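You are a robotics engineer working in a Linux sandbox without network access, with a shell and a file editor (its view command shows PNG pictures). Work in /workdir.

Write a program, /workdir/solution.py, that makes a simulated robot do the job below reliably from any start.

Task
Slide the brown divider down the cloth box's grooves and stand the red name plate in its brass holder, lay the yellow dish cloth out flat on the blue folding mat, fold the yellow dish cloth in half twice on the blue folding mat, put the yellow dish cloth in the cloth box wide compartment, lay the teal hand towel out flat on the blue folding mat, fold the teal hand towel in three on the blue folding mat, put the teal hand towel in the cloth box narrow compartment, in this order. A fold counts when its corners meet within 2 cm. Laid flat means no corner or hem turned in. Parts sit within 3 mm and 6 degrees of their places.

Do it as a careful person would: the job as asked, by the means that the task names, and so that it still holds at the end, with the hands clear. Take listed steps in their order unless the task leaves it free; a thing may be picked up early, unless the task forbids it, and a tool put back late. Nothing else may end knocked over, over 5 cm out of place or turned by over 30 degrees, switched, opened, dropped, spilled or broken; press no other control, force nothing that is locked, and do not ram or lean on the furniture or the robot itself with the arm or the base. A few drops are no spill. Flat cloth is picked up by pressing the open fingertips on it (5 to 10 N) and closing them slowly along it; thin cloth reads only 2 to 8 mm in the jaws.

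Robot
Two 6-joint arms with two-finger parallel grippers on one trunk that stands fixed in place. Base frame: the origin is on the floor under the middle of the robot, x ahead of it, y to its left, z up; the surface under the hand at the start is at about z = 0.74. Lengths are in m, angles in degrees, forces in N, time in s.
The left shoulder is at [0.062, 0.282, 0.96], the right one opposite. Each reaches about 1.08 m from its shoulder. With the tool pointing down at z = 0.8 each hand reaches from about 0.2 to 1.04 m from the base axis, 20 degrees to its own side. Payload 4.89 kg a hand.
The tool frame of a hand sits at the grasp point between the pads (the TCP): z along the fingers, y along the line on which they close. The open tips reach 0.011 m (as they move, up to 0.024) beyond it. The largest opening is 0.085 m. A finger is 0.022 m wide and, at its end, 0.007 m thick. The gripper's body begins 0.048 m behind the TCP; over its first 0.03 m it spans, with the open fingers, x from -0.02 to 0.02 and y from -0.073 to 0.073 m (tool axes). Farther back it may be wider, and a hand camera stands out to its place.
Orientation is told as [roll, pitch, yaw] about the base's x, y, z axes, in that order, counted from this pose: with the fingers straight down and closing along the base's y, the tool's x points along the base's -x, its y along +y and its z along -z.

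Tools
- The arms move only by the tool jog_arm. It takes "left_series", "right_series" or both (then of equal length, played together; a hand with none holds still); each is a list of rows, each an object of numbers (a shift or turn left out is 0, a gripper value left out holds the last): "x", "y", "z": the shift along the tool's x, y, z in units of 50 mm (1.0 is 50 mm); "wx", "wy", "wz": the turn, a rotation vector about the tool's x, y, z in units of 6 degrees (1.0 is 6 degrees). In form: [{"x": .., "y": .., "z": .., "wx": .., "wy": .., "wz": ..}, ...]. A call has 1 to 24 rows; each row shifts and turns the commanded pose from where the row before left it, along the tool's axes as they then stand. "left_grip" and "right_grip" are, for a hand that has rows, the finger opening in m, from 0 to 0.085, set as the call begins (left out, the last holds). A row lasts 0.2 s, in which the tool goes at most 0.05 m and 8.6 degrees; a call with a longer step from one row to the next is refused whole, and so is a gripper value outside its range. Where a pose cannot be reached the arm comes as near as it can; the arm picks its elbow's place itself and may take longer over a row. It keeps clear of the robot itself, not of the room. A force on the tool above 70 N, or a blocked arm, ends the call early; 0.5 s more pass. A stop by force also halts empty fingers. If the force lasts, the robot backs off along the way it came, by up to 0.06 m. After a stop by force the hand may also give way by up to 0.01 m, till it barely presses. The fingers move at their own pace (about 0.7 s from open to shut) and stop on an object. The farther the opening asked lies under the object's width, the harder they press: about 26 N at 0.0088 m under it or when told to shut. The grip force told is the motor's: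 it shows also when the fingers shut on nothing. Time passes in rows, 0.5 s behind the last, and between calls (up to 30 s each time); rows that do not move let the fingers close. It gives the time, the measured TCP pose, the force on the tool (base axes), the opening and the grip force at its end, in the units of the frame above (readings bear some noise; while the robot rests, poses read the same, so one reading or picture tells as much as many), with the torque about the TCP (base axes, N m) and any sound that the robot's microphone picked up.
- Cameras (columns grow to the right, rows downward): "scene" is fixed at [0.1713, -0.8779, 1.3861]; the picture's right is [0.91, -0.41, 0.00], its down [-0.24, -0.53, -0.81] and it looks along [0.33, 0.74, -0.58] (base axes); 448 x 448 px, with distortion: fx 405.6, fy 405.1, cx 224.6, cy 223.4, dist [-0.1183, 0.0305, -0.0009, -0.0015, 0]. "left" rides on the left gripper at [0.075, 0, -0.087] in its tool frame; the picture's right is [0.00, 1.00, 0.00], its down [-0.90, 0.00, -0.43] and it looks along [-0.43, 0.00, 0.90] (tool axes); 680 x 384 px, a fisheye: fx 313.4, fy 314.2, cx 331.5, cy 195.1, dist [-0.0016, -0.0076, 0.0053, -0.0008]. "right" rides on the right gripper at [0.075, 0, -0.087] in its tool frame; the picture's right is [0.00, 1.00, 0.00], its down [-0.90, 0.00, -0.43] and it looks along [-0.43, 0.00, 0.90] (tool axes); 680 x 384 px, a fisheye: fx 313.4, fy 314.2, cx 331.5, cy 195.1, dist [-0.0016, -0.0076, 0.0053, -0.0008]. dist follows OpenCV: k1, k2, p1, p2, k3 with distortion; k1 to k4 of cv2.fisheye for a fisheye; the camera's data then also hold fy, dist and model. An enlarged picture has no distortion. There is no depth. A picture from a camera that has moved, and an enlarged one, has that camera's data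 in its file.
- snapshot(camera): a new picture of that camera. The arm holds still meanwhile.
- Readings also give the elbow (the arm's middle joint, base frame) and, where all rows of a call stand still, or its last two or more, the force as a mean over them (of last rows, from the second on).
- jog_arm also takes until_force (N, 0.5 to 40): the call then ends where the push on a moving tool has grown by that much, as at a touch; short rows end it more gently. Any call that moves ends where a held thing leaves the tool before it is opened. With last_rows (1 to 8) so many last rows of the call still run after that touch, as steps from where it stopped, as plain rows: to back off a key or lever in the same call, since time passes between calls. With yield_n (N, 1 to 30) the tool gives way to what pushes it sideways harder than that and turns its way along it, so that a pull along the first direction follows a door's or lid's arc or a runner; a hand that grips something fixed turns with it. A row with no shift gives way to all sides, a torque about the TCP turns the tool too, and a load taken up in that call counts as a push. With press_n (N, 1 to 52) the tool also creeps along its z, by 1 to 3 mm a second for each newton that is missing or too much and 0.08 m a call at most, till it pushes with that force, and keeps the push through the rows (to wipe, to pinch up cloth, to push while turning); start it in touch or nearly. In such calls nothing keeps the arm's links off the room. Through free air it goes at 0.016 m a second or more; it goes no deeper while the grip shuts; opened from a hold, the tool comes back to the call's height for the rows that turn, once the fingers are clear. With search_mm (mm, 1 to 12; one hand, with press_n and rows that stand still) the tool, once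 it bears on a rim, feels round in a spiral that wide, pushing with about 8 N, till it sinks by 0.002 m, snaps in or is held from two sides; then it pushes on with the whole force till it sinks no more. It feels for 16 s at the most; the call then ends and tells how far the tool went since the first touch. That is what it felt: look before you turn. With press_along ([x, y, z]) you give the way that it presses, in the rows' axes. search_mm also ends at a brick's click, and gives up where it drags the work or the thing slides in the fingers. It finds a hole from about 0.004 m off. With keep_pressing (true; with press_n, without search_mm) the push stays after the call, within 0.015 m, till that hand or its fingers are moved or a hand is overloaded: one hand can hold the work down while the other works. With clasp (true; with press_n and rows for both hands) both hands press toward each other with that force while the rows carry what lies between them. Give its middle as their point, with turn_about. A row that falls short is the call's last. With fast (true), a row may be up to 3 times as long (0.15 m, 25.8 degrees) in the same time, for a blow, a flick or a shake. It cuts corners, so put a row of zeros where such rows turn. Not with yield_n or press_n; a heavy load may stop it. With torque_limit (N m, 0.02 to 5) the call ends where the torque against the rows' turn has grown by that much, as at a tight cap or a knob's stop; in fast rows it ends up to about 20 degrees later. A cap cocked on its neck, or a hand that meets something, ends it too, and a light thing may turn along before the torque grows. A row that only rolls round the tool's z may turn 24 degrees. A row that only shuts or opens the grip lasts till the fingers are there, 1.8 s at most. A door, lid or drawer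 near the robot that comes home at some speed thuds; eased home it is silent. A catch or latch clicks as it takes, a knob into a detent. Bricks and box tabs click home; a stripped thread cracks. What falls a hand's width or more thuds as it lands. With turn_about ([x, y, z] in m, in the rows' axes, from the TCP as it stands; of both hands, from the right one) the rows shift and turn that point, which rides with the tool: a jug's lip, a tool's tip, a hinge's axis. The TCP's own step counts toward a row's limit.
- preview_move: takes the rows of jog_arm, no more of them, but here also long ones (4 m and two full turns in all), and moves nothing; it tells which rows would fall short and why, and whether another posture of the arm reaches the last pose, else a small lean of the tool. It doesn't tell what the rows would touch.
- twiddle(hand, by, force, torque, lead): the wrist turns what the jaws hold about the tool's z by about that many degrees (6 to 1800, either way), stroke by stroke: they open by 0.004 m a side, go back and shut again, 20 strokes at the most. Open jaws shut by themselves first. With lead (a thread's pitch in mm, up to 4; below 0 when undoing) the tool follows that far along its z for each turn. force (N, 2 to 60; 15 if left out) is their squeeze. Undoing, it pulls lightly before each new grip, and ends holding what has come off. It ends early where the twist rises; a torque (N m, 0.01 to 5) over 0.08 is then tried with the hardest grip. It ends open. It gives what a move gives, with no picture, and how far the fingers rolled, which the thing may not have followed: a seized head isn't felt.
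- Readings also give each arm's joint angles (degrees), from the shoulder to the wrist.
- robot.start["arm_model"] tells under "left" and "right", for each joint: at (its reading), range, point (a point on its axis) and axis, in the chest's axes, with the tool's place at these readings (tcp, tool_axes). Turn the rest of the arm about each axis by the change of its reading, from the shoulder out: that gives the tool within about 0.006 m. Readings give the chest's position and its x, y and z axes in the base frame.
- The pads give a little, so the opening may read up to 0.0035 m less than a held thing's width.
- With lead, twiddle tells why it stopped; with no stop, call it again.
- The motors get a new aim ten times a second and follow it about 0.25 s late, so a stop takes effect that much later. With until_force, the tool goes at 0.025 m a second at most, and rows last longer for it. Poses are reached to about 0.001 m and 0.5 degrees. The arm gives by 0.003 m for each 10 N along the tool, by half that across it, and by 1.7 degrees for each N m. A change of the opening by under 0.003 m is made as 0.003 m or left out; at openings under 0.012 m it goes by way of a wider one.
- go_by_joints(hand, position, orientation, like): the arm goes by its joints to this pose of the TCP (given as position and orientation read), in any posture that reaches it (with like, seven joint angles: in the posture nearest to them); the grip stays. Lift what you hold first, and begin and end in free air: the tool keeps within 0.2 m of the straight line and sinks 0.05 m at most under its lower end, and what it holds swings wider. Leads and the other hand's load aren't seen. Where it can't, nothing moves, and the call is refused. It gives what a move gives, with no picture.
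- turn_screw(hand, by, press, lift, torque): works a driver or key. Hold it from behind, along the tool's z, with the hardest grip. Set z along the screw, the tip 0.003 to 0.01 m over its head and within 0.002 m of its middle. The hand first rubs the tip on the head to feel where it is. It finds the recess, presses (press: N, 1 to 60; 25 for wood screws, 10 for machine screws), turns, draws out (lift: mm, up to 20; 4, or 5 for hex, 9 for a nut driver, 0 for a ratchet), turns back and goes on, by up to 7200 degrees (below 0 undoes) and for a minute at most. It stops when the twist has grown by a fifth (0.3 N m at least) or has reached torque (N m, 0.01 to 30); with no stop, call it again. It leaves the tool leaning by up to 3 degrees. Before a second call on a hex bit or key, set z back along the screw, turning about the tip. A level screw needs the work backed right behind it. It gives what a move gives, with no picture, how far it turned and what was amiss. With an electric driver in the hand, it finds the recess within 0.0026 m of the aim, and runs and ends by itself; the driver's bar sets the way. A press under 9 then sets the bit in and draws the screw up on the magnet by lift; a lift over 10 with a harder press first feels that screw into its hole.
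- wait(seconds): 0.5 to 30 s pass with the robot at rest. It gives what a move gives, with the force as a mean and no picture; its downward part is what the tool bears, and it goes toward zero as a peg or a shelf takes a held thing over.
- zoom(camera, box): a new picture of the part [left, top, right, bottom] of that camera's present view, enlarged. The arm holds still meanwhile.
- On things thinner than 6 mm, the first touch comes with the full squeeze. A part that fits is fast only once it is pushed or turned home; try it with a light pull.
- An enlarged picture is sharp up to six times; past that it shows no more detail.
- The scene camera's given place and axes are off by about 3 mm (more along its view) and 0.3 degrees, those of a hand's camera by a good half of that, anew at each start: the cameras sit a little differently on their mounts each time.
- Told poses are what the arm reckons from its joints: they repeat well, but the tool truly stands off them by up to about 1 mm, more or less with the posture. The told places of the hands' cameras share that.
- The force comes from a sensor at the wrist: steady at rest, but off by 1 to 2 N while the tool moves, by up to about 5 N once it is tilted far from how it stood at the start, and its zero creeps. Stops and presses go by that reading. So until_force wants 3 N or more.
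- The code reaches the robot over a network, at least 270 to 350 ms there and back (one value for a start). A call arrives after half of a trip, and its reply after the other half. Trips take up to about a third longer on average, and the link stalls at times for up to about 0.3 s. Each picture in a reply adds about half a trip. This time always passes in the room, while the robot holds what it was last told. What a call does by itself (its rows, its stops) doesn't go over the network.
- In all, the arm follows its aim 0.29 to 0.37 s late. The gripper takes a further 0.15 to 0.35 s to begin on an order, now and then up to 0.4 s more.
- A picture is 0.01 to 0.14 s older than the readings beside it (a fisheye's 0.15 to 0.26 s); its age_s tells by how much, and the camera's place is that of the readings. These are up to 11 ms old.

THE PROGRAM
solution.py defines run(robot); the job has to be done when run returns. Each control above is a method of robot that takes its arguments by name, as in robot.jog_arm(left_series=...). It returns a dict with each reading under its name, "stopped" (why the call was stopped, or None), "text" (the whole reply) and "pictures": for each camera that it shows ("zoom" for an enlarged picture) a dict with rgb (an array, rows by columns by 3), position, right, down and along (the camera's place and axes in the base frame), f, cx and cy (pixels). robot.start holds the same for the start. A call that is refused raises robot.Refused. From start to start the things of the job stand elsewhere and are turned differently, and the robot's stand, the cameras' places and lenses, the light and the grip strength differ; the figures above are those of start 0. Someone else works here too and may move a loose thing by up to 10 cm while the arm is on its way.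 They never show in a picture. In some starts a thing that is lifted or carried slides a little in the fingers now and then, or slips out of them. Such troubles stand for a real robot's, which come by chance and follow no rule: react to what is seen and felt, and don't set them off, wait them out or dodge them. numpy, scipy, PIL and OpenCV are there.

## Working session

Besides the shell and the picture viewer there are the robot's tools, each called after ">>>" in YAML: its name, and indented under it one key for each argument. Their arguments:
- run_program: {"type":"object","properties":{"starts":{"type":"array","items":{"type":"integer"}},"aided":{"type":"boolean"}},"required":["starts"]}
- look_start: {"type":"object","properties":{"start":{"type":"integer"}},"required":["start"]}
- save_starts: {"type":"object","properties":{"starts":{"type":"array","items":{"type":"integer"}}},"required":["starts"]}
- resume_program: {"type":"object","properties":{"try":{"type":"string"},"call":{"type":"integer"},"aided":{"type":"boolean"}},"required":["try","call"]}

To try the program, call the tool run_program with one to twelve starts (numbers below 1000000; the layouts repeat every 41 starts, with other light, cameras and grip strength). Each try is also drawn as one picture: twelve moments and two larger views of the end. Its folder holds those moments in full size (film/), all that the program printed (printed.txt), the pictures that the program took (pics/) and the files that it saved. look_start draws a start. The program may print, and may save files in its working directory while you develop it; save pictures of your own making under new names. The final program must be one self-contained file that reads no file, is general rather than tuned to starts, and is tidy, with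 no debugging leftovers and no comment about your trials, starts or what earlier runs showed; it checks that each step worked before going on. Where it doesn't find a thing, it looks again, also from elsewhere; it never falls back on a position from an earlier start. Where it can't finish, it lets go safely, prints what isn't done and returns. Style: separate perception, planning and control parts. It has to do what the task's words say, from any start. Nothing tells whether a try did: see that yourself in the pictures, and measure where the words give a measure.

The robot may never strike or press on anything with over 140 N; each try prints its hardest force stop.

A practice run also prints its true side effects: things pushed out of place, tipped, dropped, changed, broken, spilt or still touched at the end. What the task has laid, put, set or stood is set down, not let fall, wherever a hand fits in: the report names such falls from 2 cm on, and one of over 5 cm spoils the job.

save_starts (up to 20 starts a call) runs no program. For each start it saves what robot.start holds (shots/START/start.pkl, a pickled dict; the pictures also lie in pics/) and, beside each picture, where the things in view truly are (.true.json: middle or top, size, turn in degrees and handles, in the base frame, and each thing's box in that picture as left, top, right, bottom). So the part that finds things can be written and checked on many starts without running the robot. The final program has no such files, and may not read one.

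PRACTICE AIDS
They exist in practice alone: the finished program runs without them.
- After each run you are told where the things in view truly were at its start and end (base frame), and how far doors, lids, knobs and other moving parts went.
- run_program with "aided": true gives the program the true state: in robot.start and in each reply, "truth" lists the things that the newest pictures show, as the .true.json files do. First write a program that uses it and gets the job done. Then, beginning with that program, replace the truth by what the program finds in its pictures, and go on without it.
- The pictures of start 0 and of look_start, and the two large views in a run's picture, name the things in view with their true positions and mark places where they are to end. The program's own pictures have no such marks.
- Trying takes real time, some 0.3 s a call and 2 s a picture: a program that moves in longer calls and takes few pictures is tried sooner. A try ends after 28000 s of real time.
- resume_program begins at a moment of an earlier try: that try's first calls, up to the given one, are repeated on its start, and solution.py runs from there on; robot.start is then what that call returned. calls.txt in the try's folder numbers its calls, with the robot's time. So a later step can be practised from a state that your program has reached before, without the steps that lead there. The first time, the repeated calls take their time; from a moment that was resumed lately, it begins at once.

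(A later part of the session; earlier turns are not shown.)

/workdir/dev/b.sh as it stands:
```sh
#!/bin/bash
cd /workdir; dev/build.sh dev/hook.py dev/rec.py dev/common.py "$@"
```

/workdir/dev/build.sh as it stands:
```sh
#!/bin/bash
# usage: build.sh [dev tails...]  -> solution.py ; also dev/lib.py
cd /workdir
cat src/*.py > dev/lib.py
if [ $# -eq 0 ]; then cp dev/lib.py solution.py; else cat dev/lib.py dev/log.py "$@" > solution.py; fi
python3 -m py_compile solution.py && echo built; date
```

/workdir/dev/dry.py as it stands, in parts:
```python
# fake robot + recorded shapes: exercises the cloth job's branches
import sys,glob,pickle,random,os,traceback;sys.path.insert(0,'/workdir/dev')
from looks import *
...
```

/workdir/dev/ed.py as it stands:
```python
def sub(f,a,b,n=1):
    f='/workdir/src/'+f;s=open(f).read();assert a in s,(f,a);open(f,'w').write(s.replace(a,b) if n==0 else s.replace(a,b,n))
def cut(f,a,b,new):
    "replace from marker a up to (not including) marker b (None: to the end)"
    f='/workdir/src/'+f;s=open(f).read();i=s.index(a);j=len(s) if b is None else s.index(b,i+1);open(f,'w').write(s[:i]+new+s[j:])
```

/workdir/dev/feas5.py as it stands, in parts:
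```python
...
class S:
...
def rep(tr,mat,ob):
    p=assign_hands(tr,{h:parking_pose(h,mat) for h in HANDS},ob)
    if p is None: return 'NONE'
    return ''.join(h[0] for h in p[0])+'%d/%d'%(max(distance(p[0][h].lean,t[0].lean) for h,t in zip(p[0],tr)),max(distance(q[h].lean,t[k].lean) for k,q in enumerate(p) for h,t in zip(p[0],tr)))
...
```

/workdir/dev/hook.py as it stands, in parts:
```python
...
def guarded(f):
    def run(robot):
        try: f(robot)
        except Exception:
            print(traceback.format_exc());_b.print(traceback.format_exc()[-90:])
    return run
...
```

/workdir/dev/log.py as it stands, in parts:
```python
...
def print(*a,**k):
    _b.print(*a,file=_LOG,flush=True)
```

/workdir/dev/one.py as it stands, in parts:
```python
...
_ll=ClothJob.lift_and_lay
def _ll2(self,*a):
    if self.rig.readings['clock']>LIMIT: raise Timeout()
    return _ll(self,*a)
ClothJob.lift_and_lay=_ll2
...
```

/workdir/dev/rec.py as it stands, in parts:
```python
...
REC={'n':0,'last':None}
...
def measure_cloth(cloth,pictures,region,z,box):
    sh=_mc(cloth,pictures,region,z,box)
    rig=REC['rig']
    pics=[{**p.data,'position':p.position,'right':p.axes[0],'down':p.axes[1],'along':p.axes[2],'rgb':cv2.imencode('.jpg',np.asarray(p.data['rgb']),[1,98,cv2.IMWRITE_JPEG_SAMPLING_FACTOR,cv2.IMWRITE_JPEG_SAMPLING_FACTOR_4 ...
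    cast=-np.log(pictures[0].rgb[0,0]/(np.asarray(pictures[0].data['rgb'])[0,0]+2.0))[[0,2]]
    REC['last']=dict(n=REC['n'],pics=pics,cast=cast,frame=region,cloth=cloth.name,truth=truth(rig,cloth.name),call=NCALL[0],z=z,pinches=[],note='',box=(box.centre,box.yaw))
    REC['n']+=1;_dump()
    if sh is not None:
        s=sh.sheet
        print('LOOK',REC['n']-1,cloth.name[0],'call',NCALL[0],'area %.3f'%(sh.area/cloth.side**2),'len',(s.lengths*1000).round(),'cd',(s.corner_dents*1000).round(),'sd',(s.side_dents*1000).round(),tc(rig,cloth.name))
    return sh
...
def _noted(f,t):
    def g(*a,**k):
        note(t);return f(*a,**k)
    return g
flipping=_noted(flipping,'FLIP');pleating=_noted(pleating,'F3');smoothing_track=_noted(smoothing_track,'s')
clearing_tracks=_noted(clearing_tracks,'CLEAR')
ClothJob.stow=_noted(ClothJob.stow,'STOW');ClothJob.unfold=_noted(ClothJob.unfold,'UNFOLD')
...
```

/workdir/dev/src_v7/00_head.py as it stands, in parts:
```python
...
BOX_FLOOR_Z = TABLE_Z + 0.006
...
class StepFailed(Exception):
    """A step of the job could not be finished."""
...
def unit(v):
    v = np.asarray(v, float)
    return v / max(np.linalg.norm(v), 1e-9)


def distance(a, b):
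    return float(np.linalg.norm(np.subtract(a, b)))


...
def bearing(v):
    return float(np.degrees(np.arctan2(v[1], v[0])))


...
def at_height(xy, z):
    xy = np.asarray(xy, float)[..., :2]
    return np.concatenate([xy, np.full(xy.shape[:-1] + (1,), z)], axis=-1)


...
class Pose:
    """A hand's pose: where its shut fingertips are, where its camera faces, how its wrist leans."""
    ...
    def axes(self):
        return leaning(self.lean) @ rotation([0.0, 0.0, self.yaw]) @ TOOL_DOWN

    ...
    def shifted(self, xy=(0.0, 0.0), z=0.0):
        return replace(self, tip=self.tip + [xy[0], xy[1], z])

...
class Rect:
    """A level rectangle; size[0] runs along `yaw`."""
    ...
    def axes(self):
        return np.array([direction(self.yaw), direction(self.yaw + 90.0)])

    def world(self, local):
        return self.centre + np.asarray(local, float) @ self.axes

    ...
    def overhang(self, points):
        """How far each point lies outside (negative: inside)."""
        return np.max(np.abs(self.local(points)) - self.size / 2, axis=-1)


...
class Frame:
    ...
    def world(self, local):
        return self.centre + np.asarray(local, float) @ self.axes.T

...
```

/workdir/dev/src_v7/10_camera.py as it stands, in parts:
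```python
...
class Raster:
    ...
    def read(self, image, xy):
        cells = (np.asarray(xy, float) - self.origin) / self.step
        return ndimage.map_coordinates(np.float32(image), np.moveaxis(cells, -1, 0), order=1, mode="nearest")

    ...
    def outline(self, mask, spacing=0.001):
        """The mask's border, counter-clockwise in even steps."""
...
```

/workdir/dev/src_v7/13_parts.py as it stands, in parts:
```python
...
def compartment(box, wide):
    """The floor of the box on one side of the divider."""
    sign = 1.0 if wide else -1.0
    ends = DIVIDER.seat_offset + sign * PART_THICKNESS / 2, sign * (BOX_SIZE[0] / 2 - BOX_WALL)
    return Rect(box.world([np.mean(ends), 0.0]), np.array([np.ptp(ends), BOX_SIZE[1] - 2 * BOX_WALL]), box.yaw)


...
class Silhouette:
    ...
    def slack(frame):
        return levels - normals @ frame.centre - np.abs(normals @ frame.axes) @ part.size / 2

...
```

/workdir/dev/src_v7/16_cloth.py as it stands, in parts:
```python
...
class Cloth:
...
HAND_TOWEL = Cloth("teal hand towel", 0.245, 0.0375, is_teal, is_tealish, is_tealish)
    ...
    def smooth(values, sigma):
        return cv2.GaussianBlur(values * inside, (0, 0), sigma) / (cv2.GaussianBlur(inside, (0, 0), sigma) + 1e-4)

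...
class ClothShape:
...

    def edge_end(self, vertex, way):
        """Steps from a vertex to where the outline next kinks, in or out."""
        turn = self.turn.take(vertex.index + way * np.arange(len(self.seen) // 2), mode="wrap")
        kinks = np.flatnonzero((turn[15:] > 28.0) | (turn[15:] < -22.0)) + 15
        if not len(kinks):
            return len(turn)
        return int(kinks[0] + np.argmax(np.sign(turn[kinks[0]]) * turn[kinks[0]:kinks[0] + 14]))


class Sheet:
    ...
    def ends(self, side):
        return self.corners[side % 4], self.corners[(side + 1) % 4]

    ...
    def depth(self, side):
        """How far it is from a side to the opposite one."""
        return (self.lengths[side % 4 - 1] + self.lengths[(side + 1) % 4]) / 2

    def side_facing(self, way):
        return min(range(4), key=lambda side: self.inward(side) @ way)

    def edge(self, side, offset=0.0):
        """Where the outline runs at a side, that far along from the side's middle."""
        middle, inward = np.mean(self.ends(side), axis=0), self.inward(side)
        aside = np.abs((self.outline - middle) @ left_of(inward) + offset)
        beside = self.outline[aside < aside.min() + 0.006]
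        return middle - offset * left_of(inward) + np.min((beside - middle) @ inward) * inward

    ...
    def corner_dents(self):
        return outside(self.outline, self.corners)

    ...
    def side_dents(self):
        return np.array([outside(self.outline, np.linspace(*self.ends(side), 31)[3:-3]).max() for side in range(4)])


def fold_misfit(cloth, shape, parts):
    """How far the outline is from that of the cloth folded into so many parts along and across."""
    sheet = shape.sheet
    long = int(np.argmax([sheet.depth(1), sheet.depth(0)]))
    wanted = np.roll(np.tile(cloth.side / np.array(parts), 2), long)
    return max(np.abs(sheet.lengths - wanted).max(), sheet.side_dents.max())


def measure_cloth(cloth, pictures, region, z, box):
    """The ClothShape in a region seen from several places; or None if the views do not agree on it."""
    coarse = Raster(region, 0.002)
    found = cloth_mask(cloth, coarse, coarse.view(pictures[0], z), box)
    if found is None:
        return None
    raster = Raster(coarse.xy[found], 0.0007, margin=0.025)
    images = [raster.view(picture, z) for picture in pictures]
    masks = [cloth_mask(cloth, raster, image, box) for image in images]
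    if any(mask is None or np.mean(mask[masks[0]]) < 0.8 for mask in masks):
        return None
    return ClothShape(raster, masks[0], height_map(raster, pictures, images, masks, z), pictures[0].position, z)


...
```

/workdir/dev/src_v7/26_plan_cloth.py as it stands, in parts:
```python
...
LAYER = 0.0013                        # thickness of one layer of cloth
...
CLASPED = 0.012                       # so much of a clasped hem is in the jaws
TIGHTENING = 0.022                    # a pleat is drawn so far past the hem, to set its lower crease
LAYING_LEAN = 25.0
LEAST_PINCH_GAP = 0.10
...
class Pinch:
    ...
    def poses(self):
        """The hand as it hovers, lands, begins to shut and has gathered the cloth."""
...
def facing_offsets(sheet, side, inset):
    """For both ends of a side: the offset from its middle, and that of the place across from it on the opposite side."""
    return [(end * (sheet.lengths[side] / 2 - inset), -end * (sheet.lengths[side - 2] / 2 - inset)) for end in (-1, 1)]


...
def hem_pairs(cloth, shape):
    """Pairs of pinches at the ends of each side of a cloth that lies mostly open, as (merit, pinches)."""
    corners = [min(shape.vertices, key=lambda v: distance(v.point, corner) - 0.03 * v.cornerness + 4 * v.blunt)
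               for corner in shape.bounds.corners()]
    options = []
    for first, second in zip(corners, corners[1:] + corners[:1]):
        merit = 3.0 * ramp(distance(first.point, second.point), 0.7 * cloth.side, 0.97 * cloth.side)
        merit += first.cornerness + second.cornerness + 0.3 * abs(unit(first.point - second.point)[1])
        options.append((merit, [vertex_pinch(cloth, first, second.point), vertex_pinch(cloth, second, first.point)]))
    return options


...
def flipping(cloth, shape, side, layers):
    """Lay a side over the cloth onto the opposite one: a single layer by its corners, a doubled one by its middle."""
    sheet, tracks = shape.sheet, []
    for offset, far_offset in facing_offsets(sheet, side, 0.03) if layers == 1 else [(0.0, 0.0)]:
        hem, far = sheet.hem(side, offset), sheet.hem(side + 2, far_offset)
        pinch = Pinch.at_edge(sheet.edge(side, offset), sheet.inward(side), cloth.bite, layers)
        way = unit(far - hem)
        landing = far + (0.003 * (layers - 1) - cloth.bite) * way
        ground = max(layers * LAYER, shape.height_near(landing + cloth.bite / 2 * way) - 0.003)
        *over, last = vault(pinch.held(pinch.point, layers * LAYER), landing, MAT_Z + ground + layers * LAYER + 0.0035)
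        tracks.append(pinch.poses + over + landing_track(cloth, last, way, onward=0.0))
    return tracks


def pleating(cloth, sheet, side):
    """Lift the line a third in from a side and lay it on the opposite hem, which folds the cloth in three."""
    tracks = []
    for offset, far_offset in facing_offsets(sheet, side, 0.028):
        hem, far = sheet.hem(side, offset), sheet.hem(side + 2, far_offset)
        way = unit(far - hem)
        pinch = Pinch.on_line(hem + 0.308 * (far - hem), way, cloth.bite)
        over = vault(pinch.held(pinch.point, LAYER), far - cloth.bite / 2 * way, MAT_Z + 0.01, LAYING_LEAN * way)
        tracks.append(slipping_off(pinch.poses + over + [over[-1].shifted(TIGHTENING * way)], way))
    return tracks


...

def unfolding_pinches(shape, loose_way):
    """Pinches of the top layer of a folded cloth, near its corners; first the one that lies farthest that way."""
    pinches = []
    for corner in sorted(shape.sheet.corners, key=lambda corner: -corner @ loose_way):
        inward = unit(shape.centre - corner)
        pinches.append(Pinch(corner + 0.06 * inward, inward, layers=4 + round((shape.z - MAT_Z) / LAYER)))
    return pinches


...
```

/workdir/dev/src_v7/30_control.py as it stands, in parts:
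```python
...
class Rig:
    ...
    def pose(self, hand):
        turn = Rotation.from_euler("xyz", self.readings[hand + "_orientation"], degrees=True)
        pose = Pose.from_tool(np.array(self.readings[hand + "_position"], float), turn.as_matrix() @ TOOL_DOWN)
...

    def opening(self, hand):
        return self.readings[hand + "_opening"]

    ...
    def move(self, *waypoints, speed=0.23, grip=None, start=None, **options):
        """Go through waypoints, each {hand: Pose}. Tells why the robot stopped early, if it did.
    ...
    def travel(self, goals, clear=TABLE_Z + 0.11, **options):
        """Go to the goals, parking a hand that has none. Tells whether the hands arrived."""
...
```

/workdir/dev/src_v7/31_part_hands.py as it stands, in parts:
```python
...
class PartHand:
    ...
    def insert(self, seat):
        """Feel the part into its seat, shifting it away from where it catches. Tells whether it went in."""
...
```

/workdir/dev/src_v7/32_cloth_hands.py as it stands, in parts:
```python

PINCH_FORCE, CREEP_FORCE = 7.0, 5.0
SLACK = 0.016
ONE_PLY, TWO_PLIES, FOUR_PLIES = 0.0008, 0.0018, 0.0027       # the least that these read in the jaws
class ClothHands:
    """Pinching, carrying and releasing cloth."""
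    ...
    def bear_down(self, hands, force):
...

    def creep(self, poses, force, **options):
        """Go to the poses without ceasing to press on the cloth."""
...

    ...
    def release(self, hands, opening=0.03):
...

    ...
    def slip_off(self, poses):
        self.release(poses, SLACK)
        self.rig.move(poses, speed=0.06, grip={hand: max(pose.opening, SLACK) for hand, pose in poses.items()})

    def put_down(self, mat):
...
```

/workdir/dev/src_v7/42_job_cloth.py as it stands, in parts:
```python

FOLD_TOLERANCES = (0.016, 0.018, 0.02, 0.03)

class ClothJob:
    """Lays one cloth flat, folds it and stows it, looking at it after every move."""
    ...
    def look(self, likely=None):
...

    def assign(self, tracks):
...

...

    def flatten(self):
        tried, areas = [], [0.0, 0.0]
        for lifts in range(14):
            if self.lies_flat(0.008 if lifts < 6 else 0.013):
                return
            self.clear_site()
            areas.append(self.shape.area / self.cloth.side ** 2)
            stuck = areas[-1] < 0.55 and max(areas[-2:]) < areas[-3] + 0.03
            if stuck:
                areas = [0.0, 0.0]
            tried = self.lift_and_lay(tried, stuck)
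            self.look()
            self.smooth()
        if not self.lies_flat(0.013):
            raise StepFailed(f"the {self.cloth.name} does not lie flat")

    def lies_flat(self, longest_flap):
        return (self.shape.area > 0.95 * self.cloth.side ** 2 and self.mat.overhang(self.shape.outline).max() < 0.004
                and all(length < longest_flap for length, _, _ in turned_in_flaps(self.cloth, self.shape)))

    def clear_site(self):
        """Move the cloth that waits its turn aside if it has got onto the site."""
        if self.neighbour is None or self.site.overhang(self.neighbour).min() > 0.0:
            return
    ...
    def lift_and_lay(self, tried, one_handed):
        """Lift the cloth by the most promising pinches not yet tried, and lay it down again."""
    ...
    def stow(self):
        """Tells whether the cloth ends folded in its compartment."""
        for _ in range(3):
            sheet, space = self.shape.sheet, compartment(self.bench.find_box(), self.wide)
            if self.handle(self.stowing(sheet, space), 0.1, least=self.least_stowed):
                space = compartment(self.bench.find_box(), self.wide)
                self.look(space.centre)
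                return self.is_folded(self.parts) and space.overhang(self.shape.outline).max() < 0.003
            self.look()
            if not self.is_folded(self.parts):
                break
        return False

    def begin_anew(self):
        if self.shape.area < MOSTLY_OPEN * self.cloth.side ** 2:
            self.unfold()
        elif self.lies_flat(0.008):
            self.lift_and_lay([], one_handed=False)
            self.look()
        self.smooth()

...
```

```bash
cd /workdir && cat > /tmp/e1.py <<'EOF'
import sys;sys.path.insert(0,'/workdir/dev')
from ed import *
sub('26_plan_cloth.py','TIGHTENING = 0.022 ','TIGHTENING = 0.005 ')
cut('16_cloth.py','def fold_misfit','def measure_cloth','''def corner_gap(cloth, shape, parts):
    """How far the corners of a cloth folded into so many parts along and across may be from meeting, by its outline."""
    sheet = shape.sheet
    parts = np.roll(np.tile(parts, 2), int(np.argmax([sheet.depth(1), sheet.depth(0)])))
    gaps = np.abs(sheet.lengths - cloth.side / parts) * np.where(parts > 1, 2.0, 1.4)
    return max(gaps.max(), 4.0 * sheet.side_dents.max(), 2.0 * sheet.corner_dents.max())


''')
sub('16_cloth.py','''    def edge_end(self''','''    def rise(self, corner):
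        """How far the cloth stands up at a corner."""
        reach = np.linalg.norm(self.raster.xy[self.mask] - corner, axis=1)
        heights = self.heights[self.mask]
        return float(np.percentile(heights[reach < reach.min() + 0.02], 85) - np.median(heights))

    def edge_end(self''')
sub('26_plan_cloth.py','def unfolding_pinches','''def squaring_strokes(cloth, sheet, space):
    """Strokes that draw the upper crease of a stowed strip out over the bottom hem, at each end where that sticks out."""
    side, tracks = sheet.side_facing(-space.axes[0]), []
    for offset, far_offset in facing_offsets(sheet, side, 0.035):
        hem, inward = sheet.edge(side, offset), sheet.inward(side)
        lag = distance(hem, sheet.edge(side + 2, far_offset)) - TOP_THIRD * cloth.side
        end = Pose(at_height(hem + max(0.014, space.overhang(hem) + 0.017) * inward, BOX_FLOOR_Z + 3 * LAYER), bearing(inward))
        if 0.007 < lag < 0.03:
            tracks.append([end.shifted((lag + 0.002) * inward, 0.006), end, end.shifted(z=0.03)])
    return tracks


def unfolding_pinches''')
sub('26_plan_cloth.py','hem + 0.308 * (far - hem)','hem + TOP_THIRD * (far - hem)')
sub('26_plan_cloth.py','LAYING_LEAN = 25.0','TOP_THIRD = 0.308                     # share of a pleated cloth that its top layer takes\nLAYING_LEAN = 25.0')
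sub('32_cloth_hands.py','''        self.release(poses, SLACK)
        self.rig.move(poses, speed=0.06, grip={hand: max(pose.opening, SLACK) for hand, pose in poses.items()})
''','''        slack = {hand: self.rig.opening(hand) + SLACK for hand in poses}
        self.release(poses, slack)
        self.rig.move(poses, speed=0.06, grip={hand: max(pose.opening, slack[hand]) for hand, pose in poses.items()})

    def stroke(self, path):
        """Press the shut fingertips lightly on the cloth and draw them along it."""
        start, end, off = path
        if self.rig.travel(start, grip=0.0):
            self.bear_down(start, STROKE_FORCE)
            self.creep(end, STROKE_FORCE)
            self.rig.move(off, speed=0.06)
''')
sub('32_cloth_hands.py','''PINCH_FORCE, CREEP_FORCE = 7.0, 5.0
SLACK = 0.016''','''PINCH_FORCE, CREEP_FORCE, STROKE_FORCE = 7.0, 5.0, 3.5
SLACK = 0.013''')
sub('42_job_cloth.py','(0.016, 0.018, 0.02, 0.03)','(0.015, 0.015, 0.017, 0.018, 0.02, 0.03)')
sub('42_job_cloth.py','fold_misfit','corner_gap')
cut('42_job_cloth.py','    def flatten(self)','    def lies_flat','''    def flatten(self):
        tried, areas, near_misses = [], [0.0, 0.0], 0
        for _ in range(16):
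            if self.lies_smooth() if near_misses < 4 else self.lies_flat(0.013):
                return
            self.clear_site()
            areas.append(self.shape.area / self.cloth.side ** 2)
            near_misses += areas[-1] > 0.92
            stuck = areas[-1] < 0.55 and max(areas[-2:]) < areas[-3] + 0.03
            if stuck:
                areas = [0.0, 0.0]
            tried = self.lift_and_lay(tried, stuck)
            self.look()
            self.smooth()
        if not self.lies_flat(0.013):
            raise StepFailed(f"the {self.cloth.name} does not lie flat")

    def lies_smooth(self):
        """Whether the cloth lies flat with its far corners, which end on top of the fold, well down."""
        sheet = self.shape.sheet
        return self.lies_flat(0.008) and max(map(self.shape.rise, sheet.ends(sheet.side_facing(self.site.axes[0])))) < 0.0065

''')
sub('42_job_cloth.py','''                self.look(space.centre)
''','''                self.look(space.centre)
                self.square_up(space)
''')
sub('42_job_cloth.py','''    def begin_anew''','''    def square_up(self, space):
        """Set right what has shifted on the way into the compartment."""

    def begin_anew''')
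open('/workdir/src/42_job_cloth.py','a').write('''
    def square_up(self, space):
        for _ in range(2):
            strokes = squaring_strokes(self.cloth, self.shape.sheet, space)
            path = strokes and self.assign(strokes)
            if path:
                self.hands.stroke(path)
                self.look(space.centre)
''')
sub('26_plan_cloth.py','''        merit += first.cornerness + second.cornerness + 0.3 * abs(unit(first.point - second.point)[1])
''','''        ahead = unit(second.point - first.point)[1]
        merit += first.cornerness + second.cornerness + 0.3 * abs(ahead) + 0.2 * ahead
''')
sub('26_plan_cloth.py','else [(0.0, 0.0)]:','else [(OFF_MIDDLE, -OFF_MIDDLE)]:')
sub('26_plan_cloth.py','TOP_THIRD = 0.308 ','OFF_MIDDLE = 0.02                     # a doubled side is taken so much nearer to its loose corners\nTOP_THIRD = 0.308 ')
EOF
python3 /tmp/e1.py && tail -22 src/42_job_cloth.py && sed -i 's/def _ll2(self,\*a):/def _ll2(self,*a,**k):/; s/return _ll(self,\*a)/return _ll(self,*a,**k)/' dev/one.py && dev/build.sh && python3 dev/dry.py 1 | head -8; cat dev/feas5.py; grep -n "def compartment" -A12 src/*.py
```

```text
class HandTowelJob(ClothJob):
    cloth, wide, parts = HAND_TOWEL, False, (1, 3)
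    stowing, least_stowed = staticmethod(lifting_in), TWO_PLIES

    def fold(self):
        """Tells whether the towel ends folded in three."""
        for _ in range(2):
            if self.lies_flat(0.013):
                sheet = self.shape.sheet
                self.handle(pleating(self.cloth, sheet, sheet.side_facing(self.site.axes[0])), 0.12, force=PINCH_FORCE)
                self.look()
        return self.is_folded(self.parts)

    def square_up(self, space):
        for _ in range(2):
            strokes = squaring_strokes(self.cloth, self.shape.sheet, space)
            path = strokes and self.assign(strokes)
            if path:
                self.hands.stroke(path)
                self.look(space.centre)
built
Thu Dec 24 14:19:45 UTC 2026
072_start22 0 done 88
072_start63 0 the yellow dish cloth does not lie neatly folded in its compartment 801
072_start16 0 the teal hand towel offers no edge to take it by 73
072_start21 0 the teal hand towel does not lie neatly folded in its compartment 914
unrun 1781             self.rig.shift(hands, z=0.002, grip=0.0)
unrun 1791             return None
unrun 1799             self.dig(empty[0], opened[empty[0]], shut[empty[0]])
unrun 1802         self.gather(shut, opened, 2, CREEP_FORCE)
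import sys;sys.path.insert(0,'/workdir/dev')
from lib import *
class S:
    def __init__(s,r):
        c=r.corners();s.outline=np.concatenate([np.linspace(a,b,200)[:-1] for a,b in zip(c,np.roll(c,-1,0))]);s.sheet=Sheet(s.outline)
    def height_near(s,xy): return 0.003
M=[(.52,-.13),(.52,-.08),(.52,.02),(.57,-.13),(.57,.07),(.62,-.13),(.67,-.13),(.67,.02)]
def rep(tr,mat,ob):
    p=assign_hands(tr,{h:parking_pose(h,mat) for h in HANDS},ob)
    if p is None: return 'NONE'
    return ''.join(h[0] for h in p[0])+'%d/%d'%(max(distance(p[0][h].lean,t[0].lean) for h,t in zip(p[0],tr)),max(distance(q[h].lean,t[k].lean) for k,q in enumerate(p) for h,t in zip(p[0],tr)))
for m in M:
  for yaw in (-3,3):
    mat=Rect(np.array(m),MAT_SIZE,0.);box=Rect(mat.world([0.0075,-0.35]),BOX_SIZE,0.)
    ob=room_obstacles(mat)+box_obstacles(box,[DIVIDER,NAME_PLATE]);c=mat.world([0,-0.012])
    R=lambda o,s:S(Rect(c+np.array(o),np.array(s),yaw))
    f=R([0,0],[.284,.284]);h=R([.071,0],[.142,.284]);q=R([.071,.071],[.142,.142]);t=R([0,0],[.245,.245]);z=R([-.083,0],[.079,.245])
    print(m,yaw,'F1',rep(flipping(DISH_CLOTH,f,f.sheet.side_facing([-1,0]),1),mat,ob),'F2',rep(flipping(DISH_CLOTH,h,h.sheet.side_facing([0,-1]),2),mat,ob),
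      'SY',rep(drawing_in(q.sheet,compartment(box,True)),mat,ob),'F3',rep(pleating(HAND_TOWEL,t.sheet,t.sheet.side_facing([1,0])),mat,ob),
      'ST',rep(lifting_in(z.sheet,compartment(box,False)),mat,ob))
src/13_parts.py:45:def compartment(box, wide):
src/13_parts.py-46-    """The floor of the box on one side of the divider."""
src/13_parts.py-47-    sign = 1.0 if wide else -1.0
src/13_parts.py-48-    ends = DIVIDER.seat_offset + sign * PART_THICKNESS / 2, sign * (BOX_SIZE[0] / 2 - BOX_WALL)
src/13_parts.py-49-    return Rect(box.world([np.mean(ends), 0.0]), np.array([np.ptp(ends), BOX_SIZE[1] - 2 * BOX_WALL]), box.yaw)
src/13_parts.py-50-
src/13_parts.py-51-
src/13_parts.py-52-def spot_box(picture, mat):
src/13_parts.py-53-    """The box's rim, roughly; or None."""
src/13_parts.py-54-    table = table_top(mat)
src/13_parts.py-55-    raster = Raster(table.corners(), 0.003)
src/13_parts.py-56-    colours = chroma(raster.view(picture, BOX_RIM_Z))
src/13_parts.py-57-    coloured = is_wood(*colours) | is_yellow(*colours) | is_tealish(*colours)
```

```bash
cd /workdir && python3 - <<'EOF'
s=open('dev/feas5.py').read()
s=s.replace("h=R([.071,0],[.142,.284]);q=R([.071,.071],[.142,.142])","h=R([0,.071],[.284,.142]);q=R([-.071,.071],[.142,.142])").replace("side_facing([-1,0]),1)","side_facing([0,-1]),1)").replace("side_facing([0,-1]),2)","side_facing([1,0]),2)")
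s=s.replace("compartment(box,False)),mat,ob))","compartment(box,False)),mat,ob),'SQ',rep(squaring_strokes(HAND_TOWEL,S(Rect(compartment(box,False).world([-.005,.005]),np.array([.091,.245]),yaw/3)).sheet,compartment(box,False)),mat,ob))")
open('dev/feas5.py','w').write(s)
s=open('dev/rec.py').read()
s=s.replace("clearing_tracks=_noted(","ClothHands.stroke=_noted(ClothHands.stroke,'FIX');clearing_tracks=_noted(")
s=s.replace("print('LOOK',REC","print('RISE',[round(1000*sh.rise(c)) for c in s.corners],'gap',[round(1000*corner_gap(cloth,sh,p)) for p in ((1,2),(2,2),(1,3))]);print('LOOK',REC")
open('dev/rec.py','w').write(s)
EOF
python3 dev/feas5.py
```

```text
(0.52, -0.13) -3 F1 lr0/0 F2 l0/0 SY r0/0 F3 rl0/0 ST rl0/0 SQ lr0/0
(0.52, -0.13) 3 F1 rl0/0 F2 l0/0 SY r0/0 F3 rl0/2 ST rl0/0 SQ lr0/0
(0.52, -0.08) -3 F1 lr0/0 F2 l0/0 SY r0/0 F3 rl0/0 ST rl0/0 SQ lr0/0
(0.52, -0.08) 3 F1 rl0/0 F2 l0/0 SY r0/0 F3 rl0/0 ST rl0/0 SQ lr0/0
(0.52, 0.02) -3 F1 lr0/0 F2 l0/0 SY r0/0 F3 rl0/0 ST rl0/0 SQ lr0/0
(0.52, 0.02) 3 F1 lr0/0 F2 l0/0 SY r0/0 F3 rl0/0 ST rl0/0 SQ lr0/0
(0.57, -0.13) -3 F1 lr0/0 F2 l0/0 SY r0/0 F3 rl0/0 ST rl0/2 SQ lr0/0
(0.57, -0.13) 3 F1 lr0/0 F2 l0/0 SY r0/0 F3 rl0/0 ST rl0/2 SQ lr0/0
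(0.57, 0.07) -3 F1 rl0/0 F2 l0/0 SY r0/0 F3 rl0/0 ST rl0/0 SQ lr0/0
(0.57, 0.07) 3 F1 rl0/0 F2 l0/0 SY r0/0 F3 rl0/0 ST rl0/0 SQ lr0/0
(0.62, -0.13) -3 F1 lr0/0 F2 l0/0 SY r0/0 F3 rl0/0 ST rl0/8 SQ lr2/2
(0.62, -0.13) 3 F1 lr0/0 F2 l0/0 SY r0/0 F3 rl0/0 ST rl0/8 SQ lr3/3
(0.67, -0.13) -3 F1 lr0/0 F2 l0/0 SY r0/0 F3 rl0/0 ST rl0/16 SQ lr9/9
(0.67, -0.13) 3 F1 lr0/0 F2 l0/0 SY r0/0 F3 rl0/0 ST rl0/16 SQ lr8/8
(0.67, 0.02) -3 F1 rl0/0 F2 l0/0 SY r0/0 F3 rl0/0 ST rl0/0 SQ lr0/0
(0.67, 0.02) 3 F1 rl0/0 F2 l0/0 SY r0/0 F3 rl0/0 ST rl0/0 SQ lr0/0
```

```bash
cd /workdir && cat > dev/full.py <<'EOF'

# whole job; gives up on a cloth at a clock limit
LIMITS={'y':720,'t':1150}
class Timeout(StepFailed): pass
_lk=ClothJob.look
def _lk2(self,*a):
    _lk(self,*a)
    if self.shape.area<0.7*self.cloth.side**2 and self.shape.sheet.side_dents.max()<0.012: side(self.rig,at_height(self.shape.centre,0.75),0.15)
    if self.rig.readings['clock']>LIMITS[self.cloth.name[0]]-150 and self.tolerance<0.05: self.tolerance=0.05;print('NOTE LOOSE')
ClothJob.look=_lk2
_ll=ClothJob.lift_and_lay
def _ll2(self,*a,**k):
    if self.rig.readings['clock']>LIMITS['t']: raise Timeout('time')
    return _ll(self,*a,**k)
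ClothJob.lift_and_lay=_ll2
ClothJob.finish=_fin2
run=guarded(run)
EOF
dev/b.sh dev/full.py
```

```text
built
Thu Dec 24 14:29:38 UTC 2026
```

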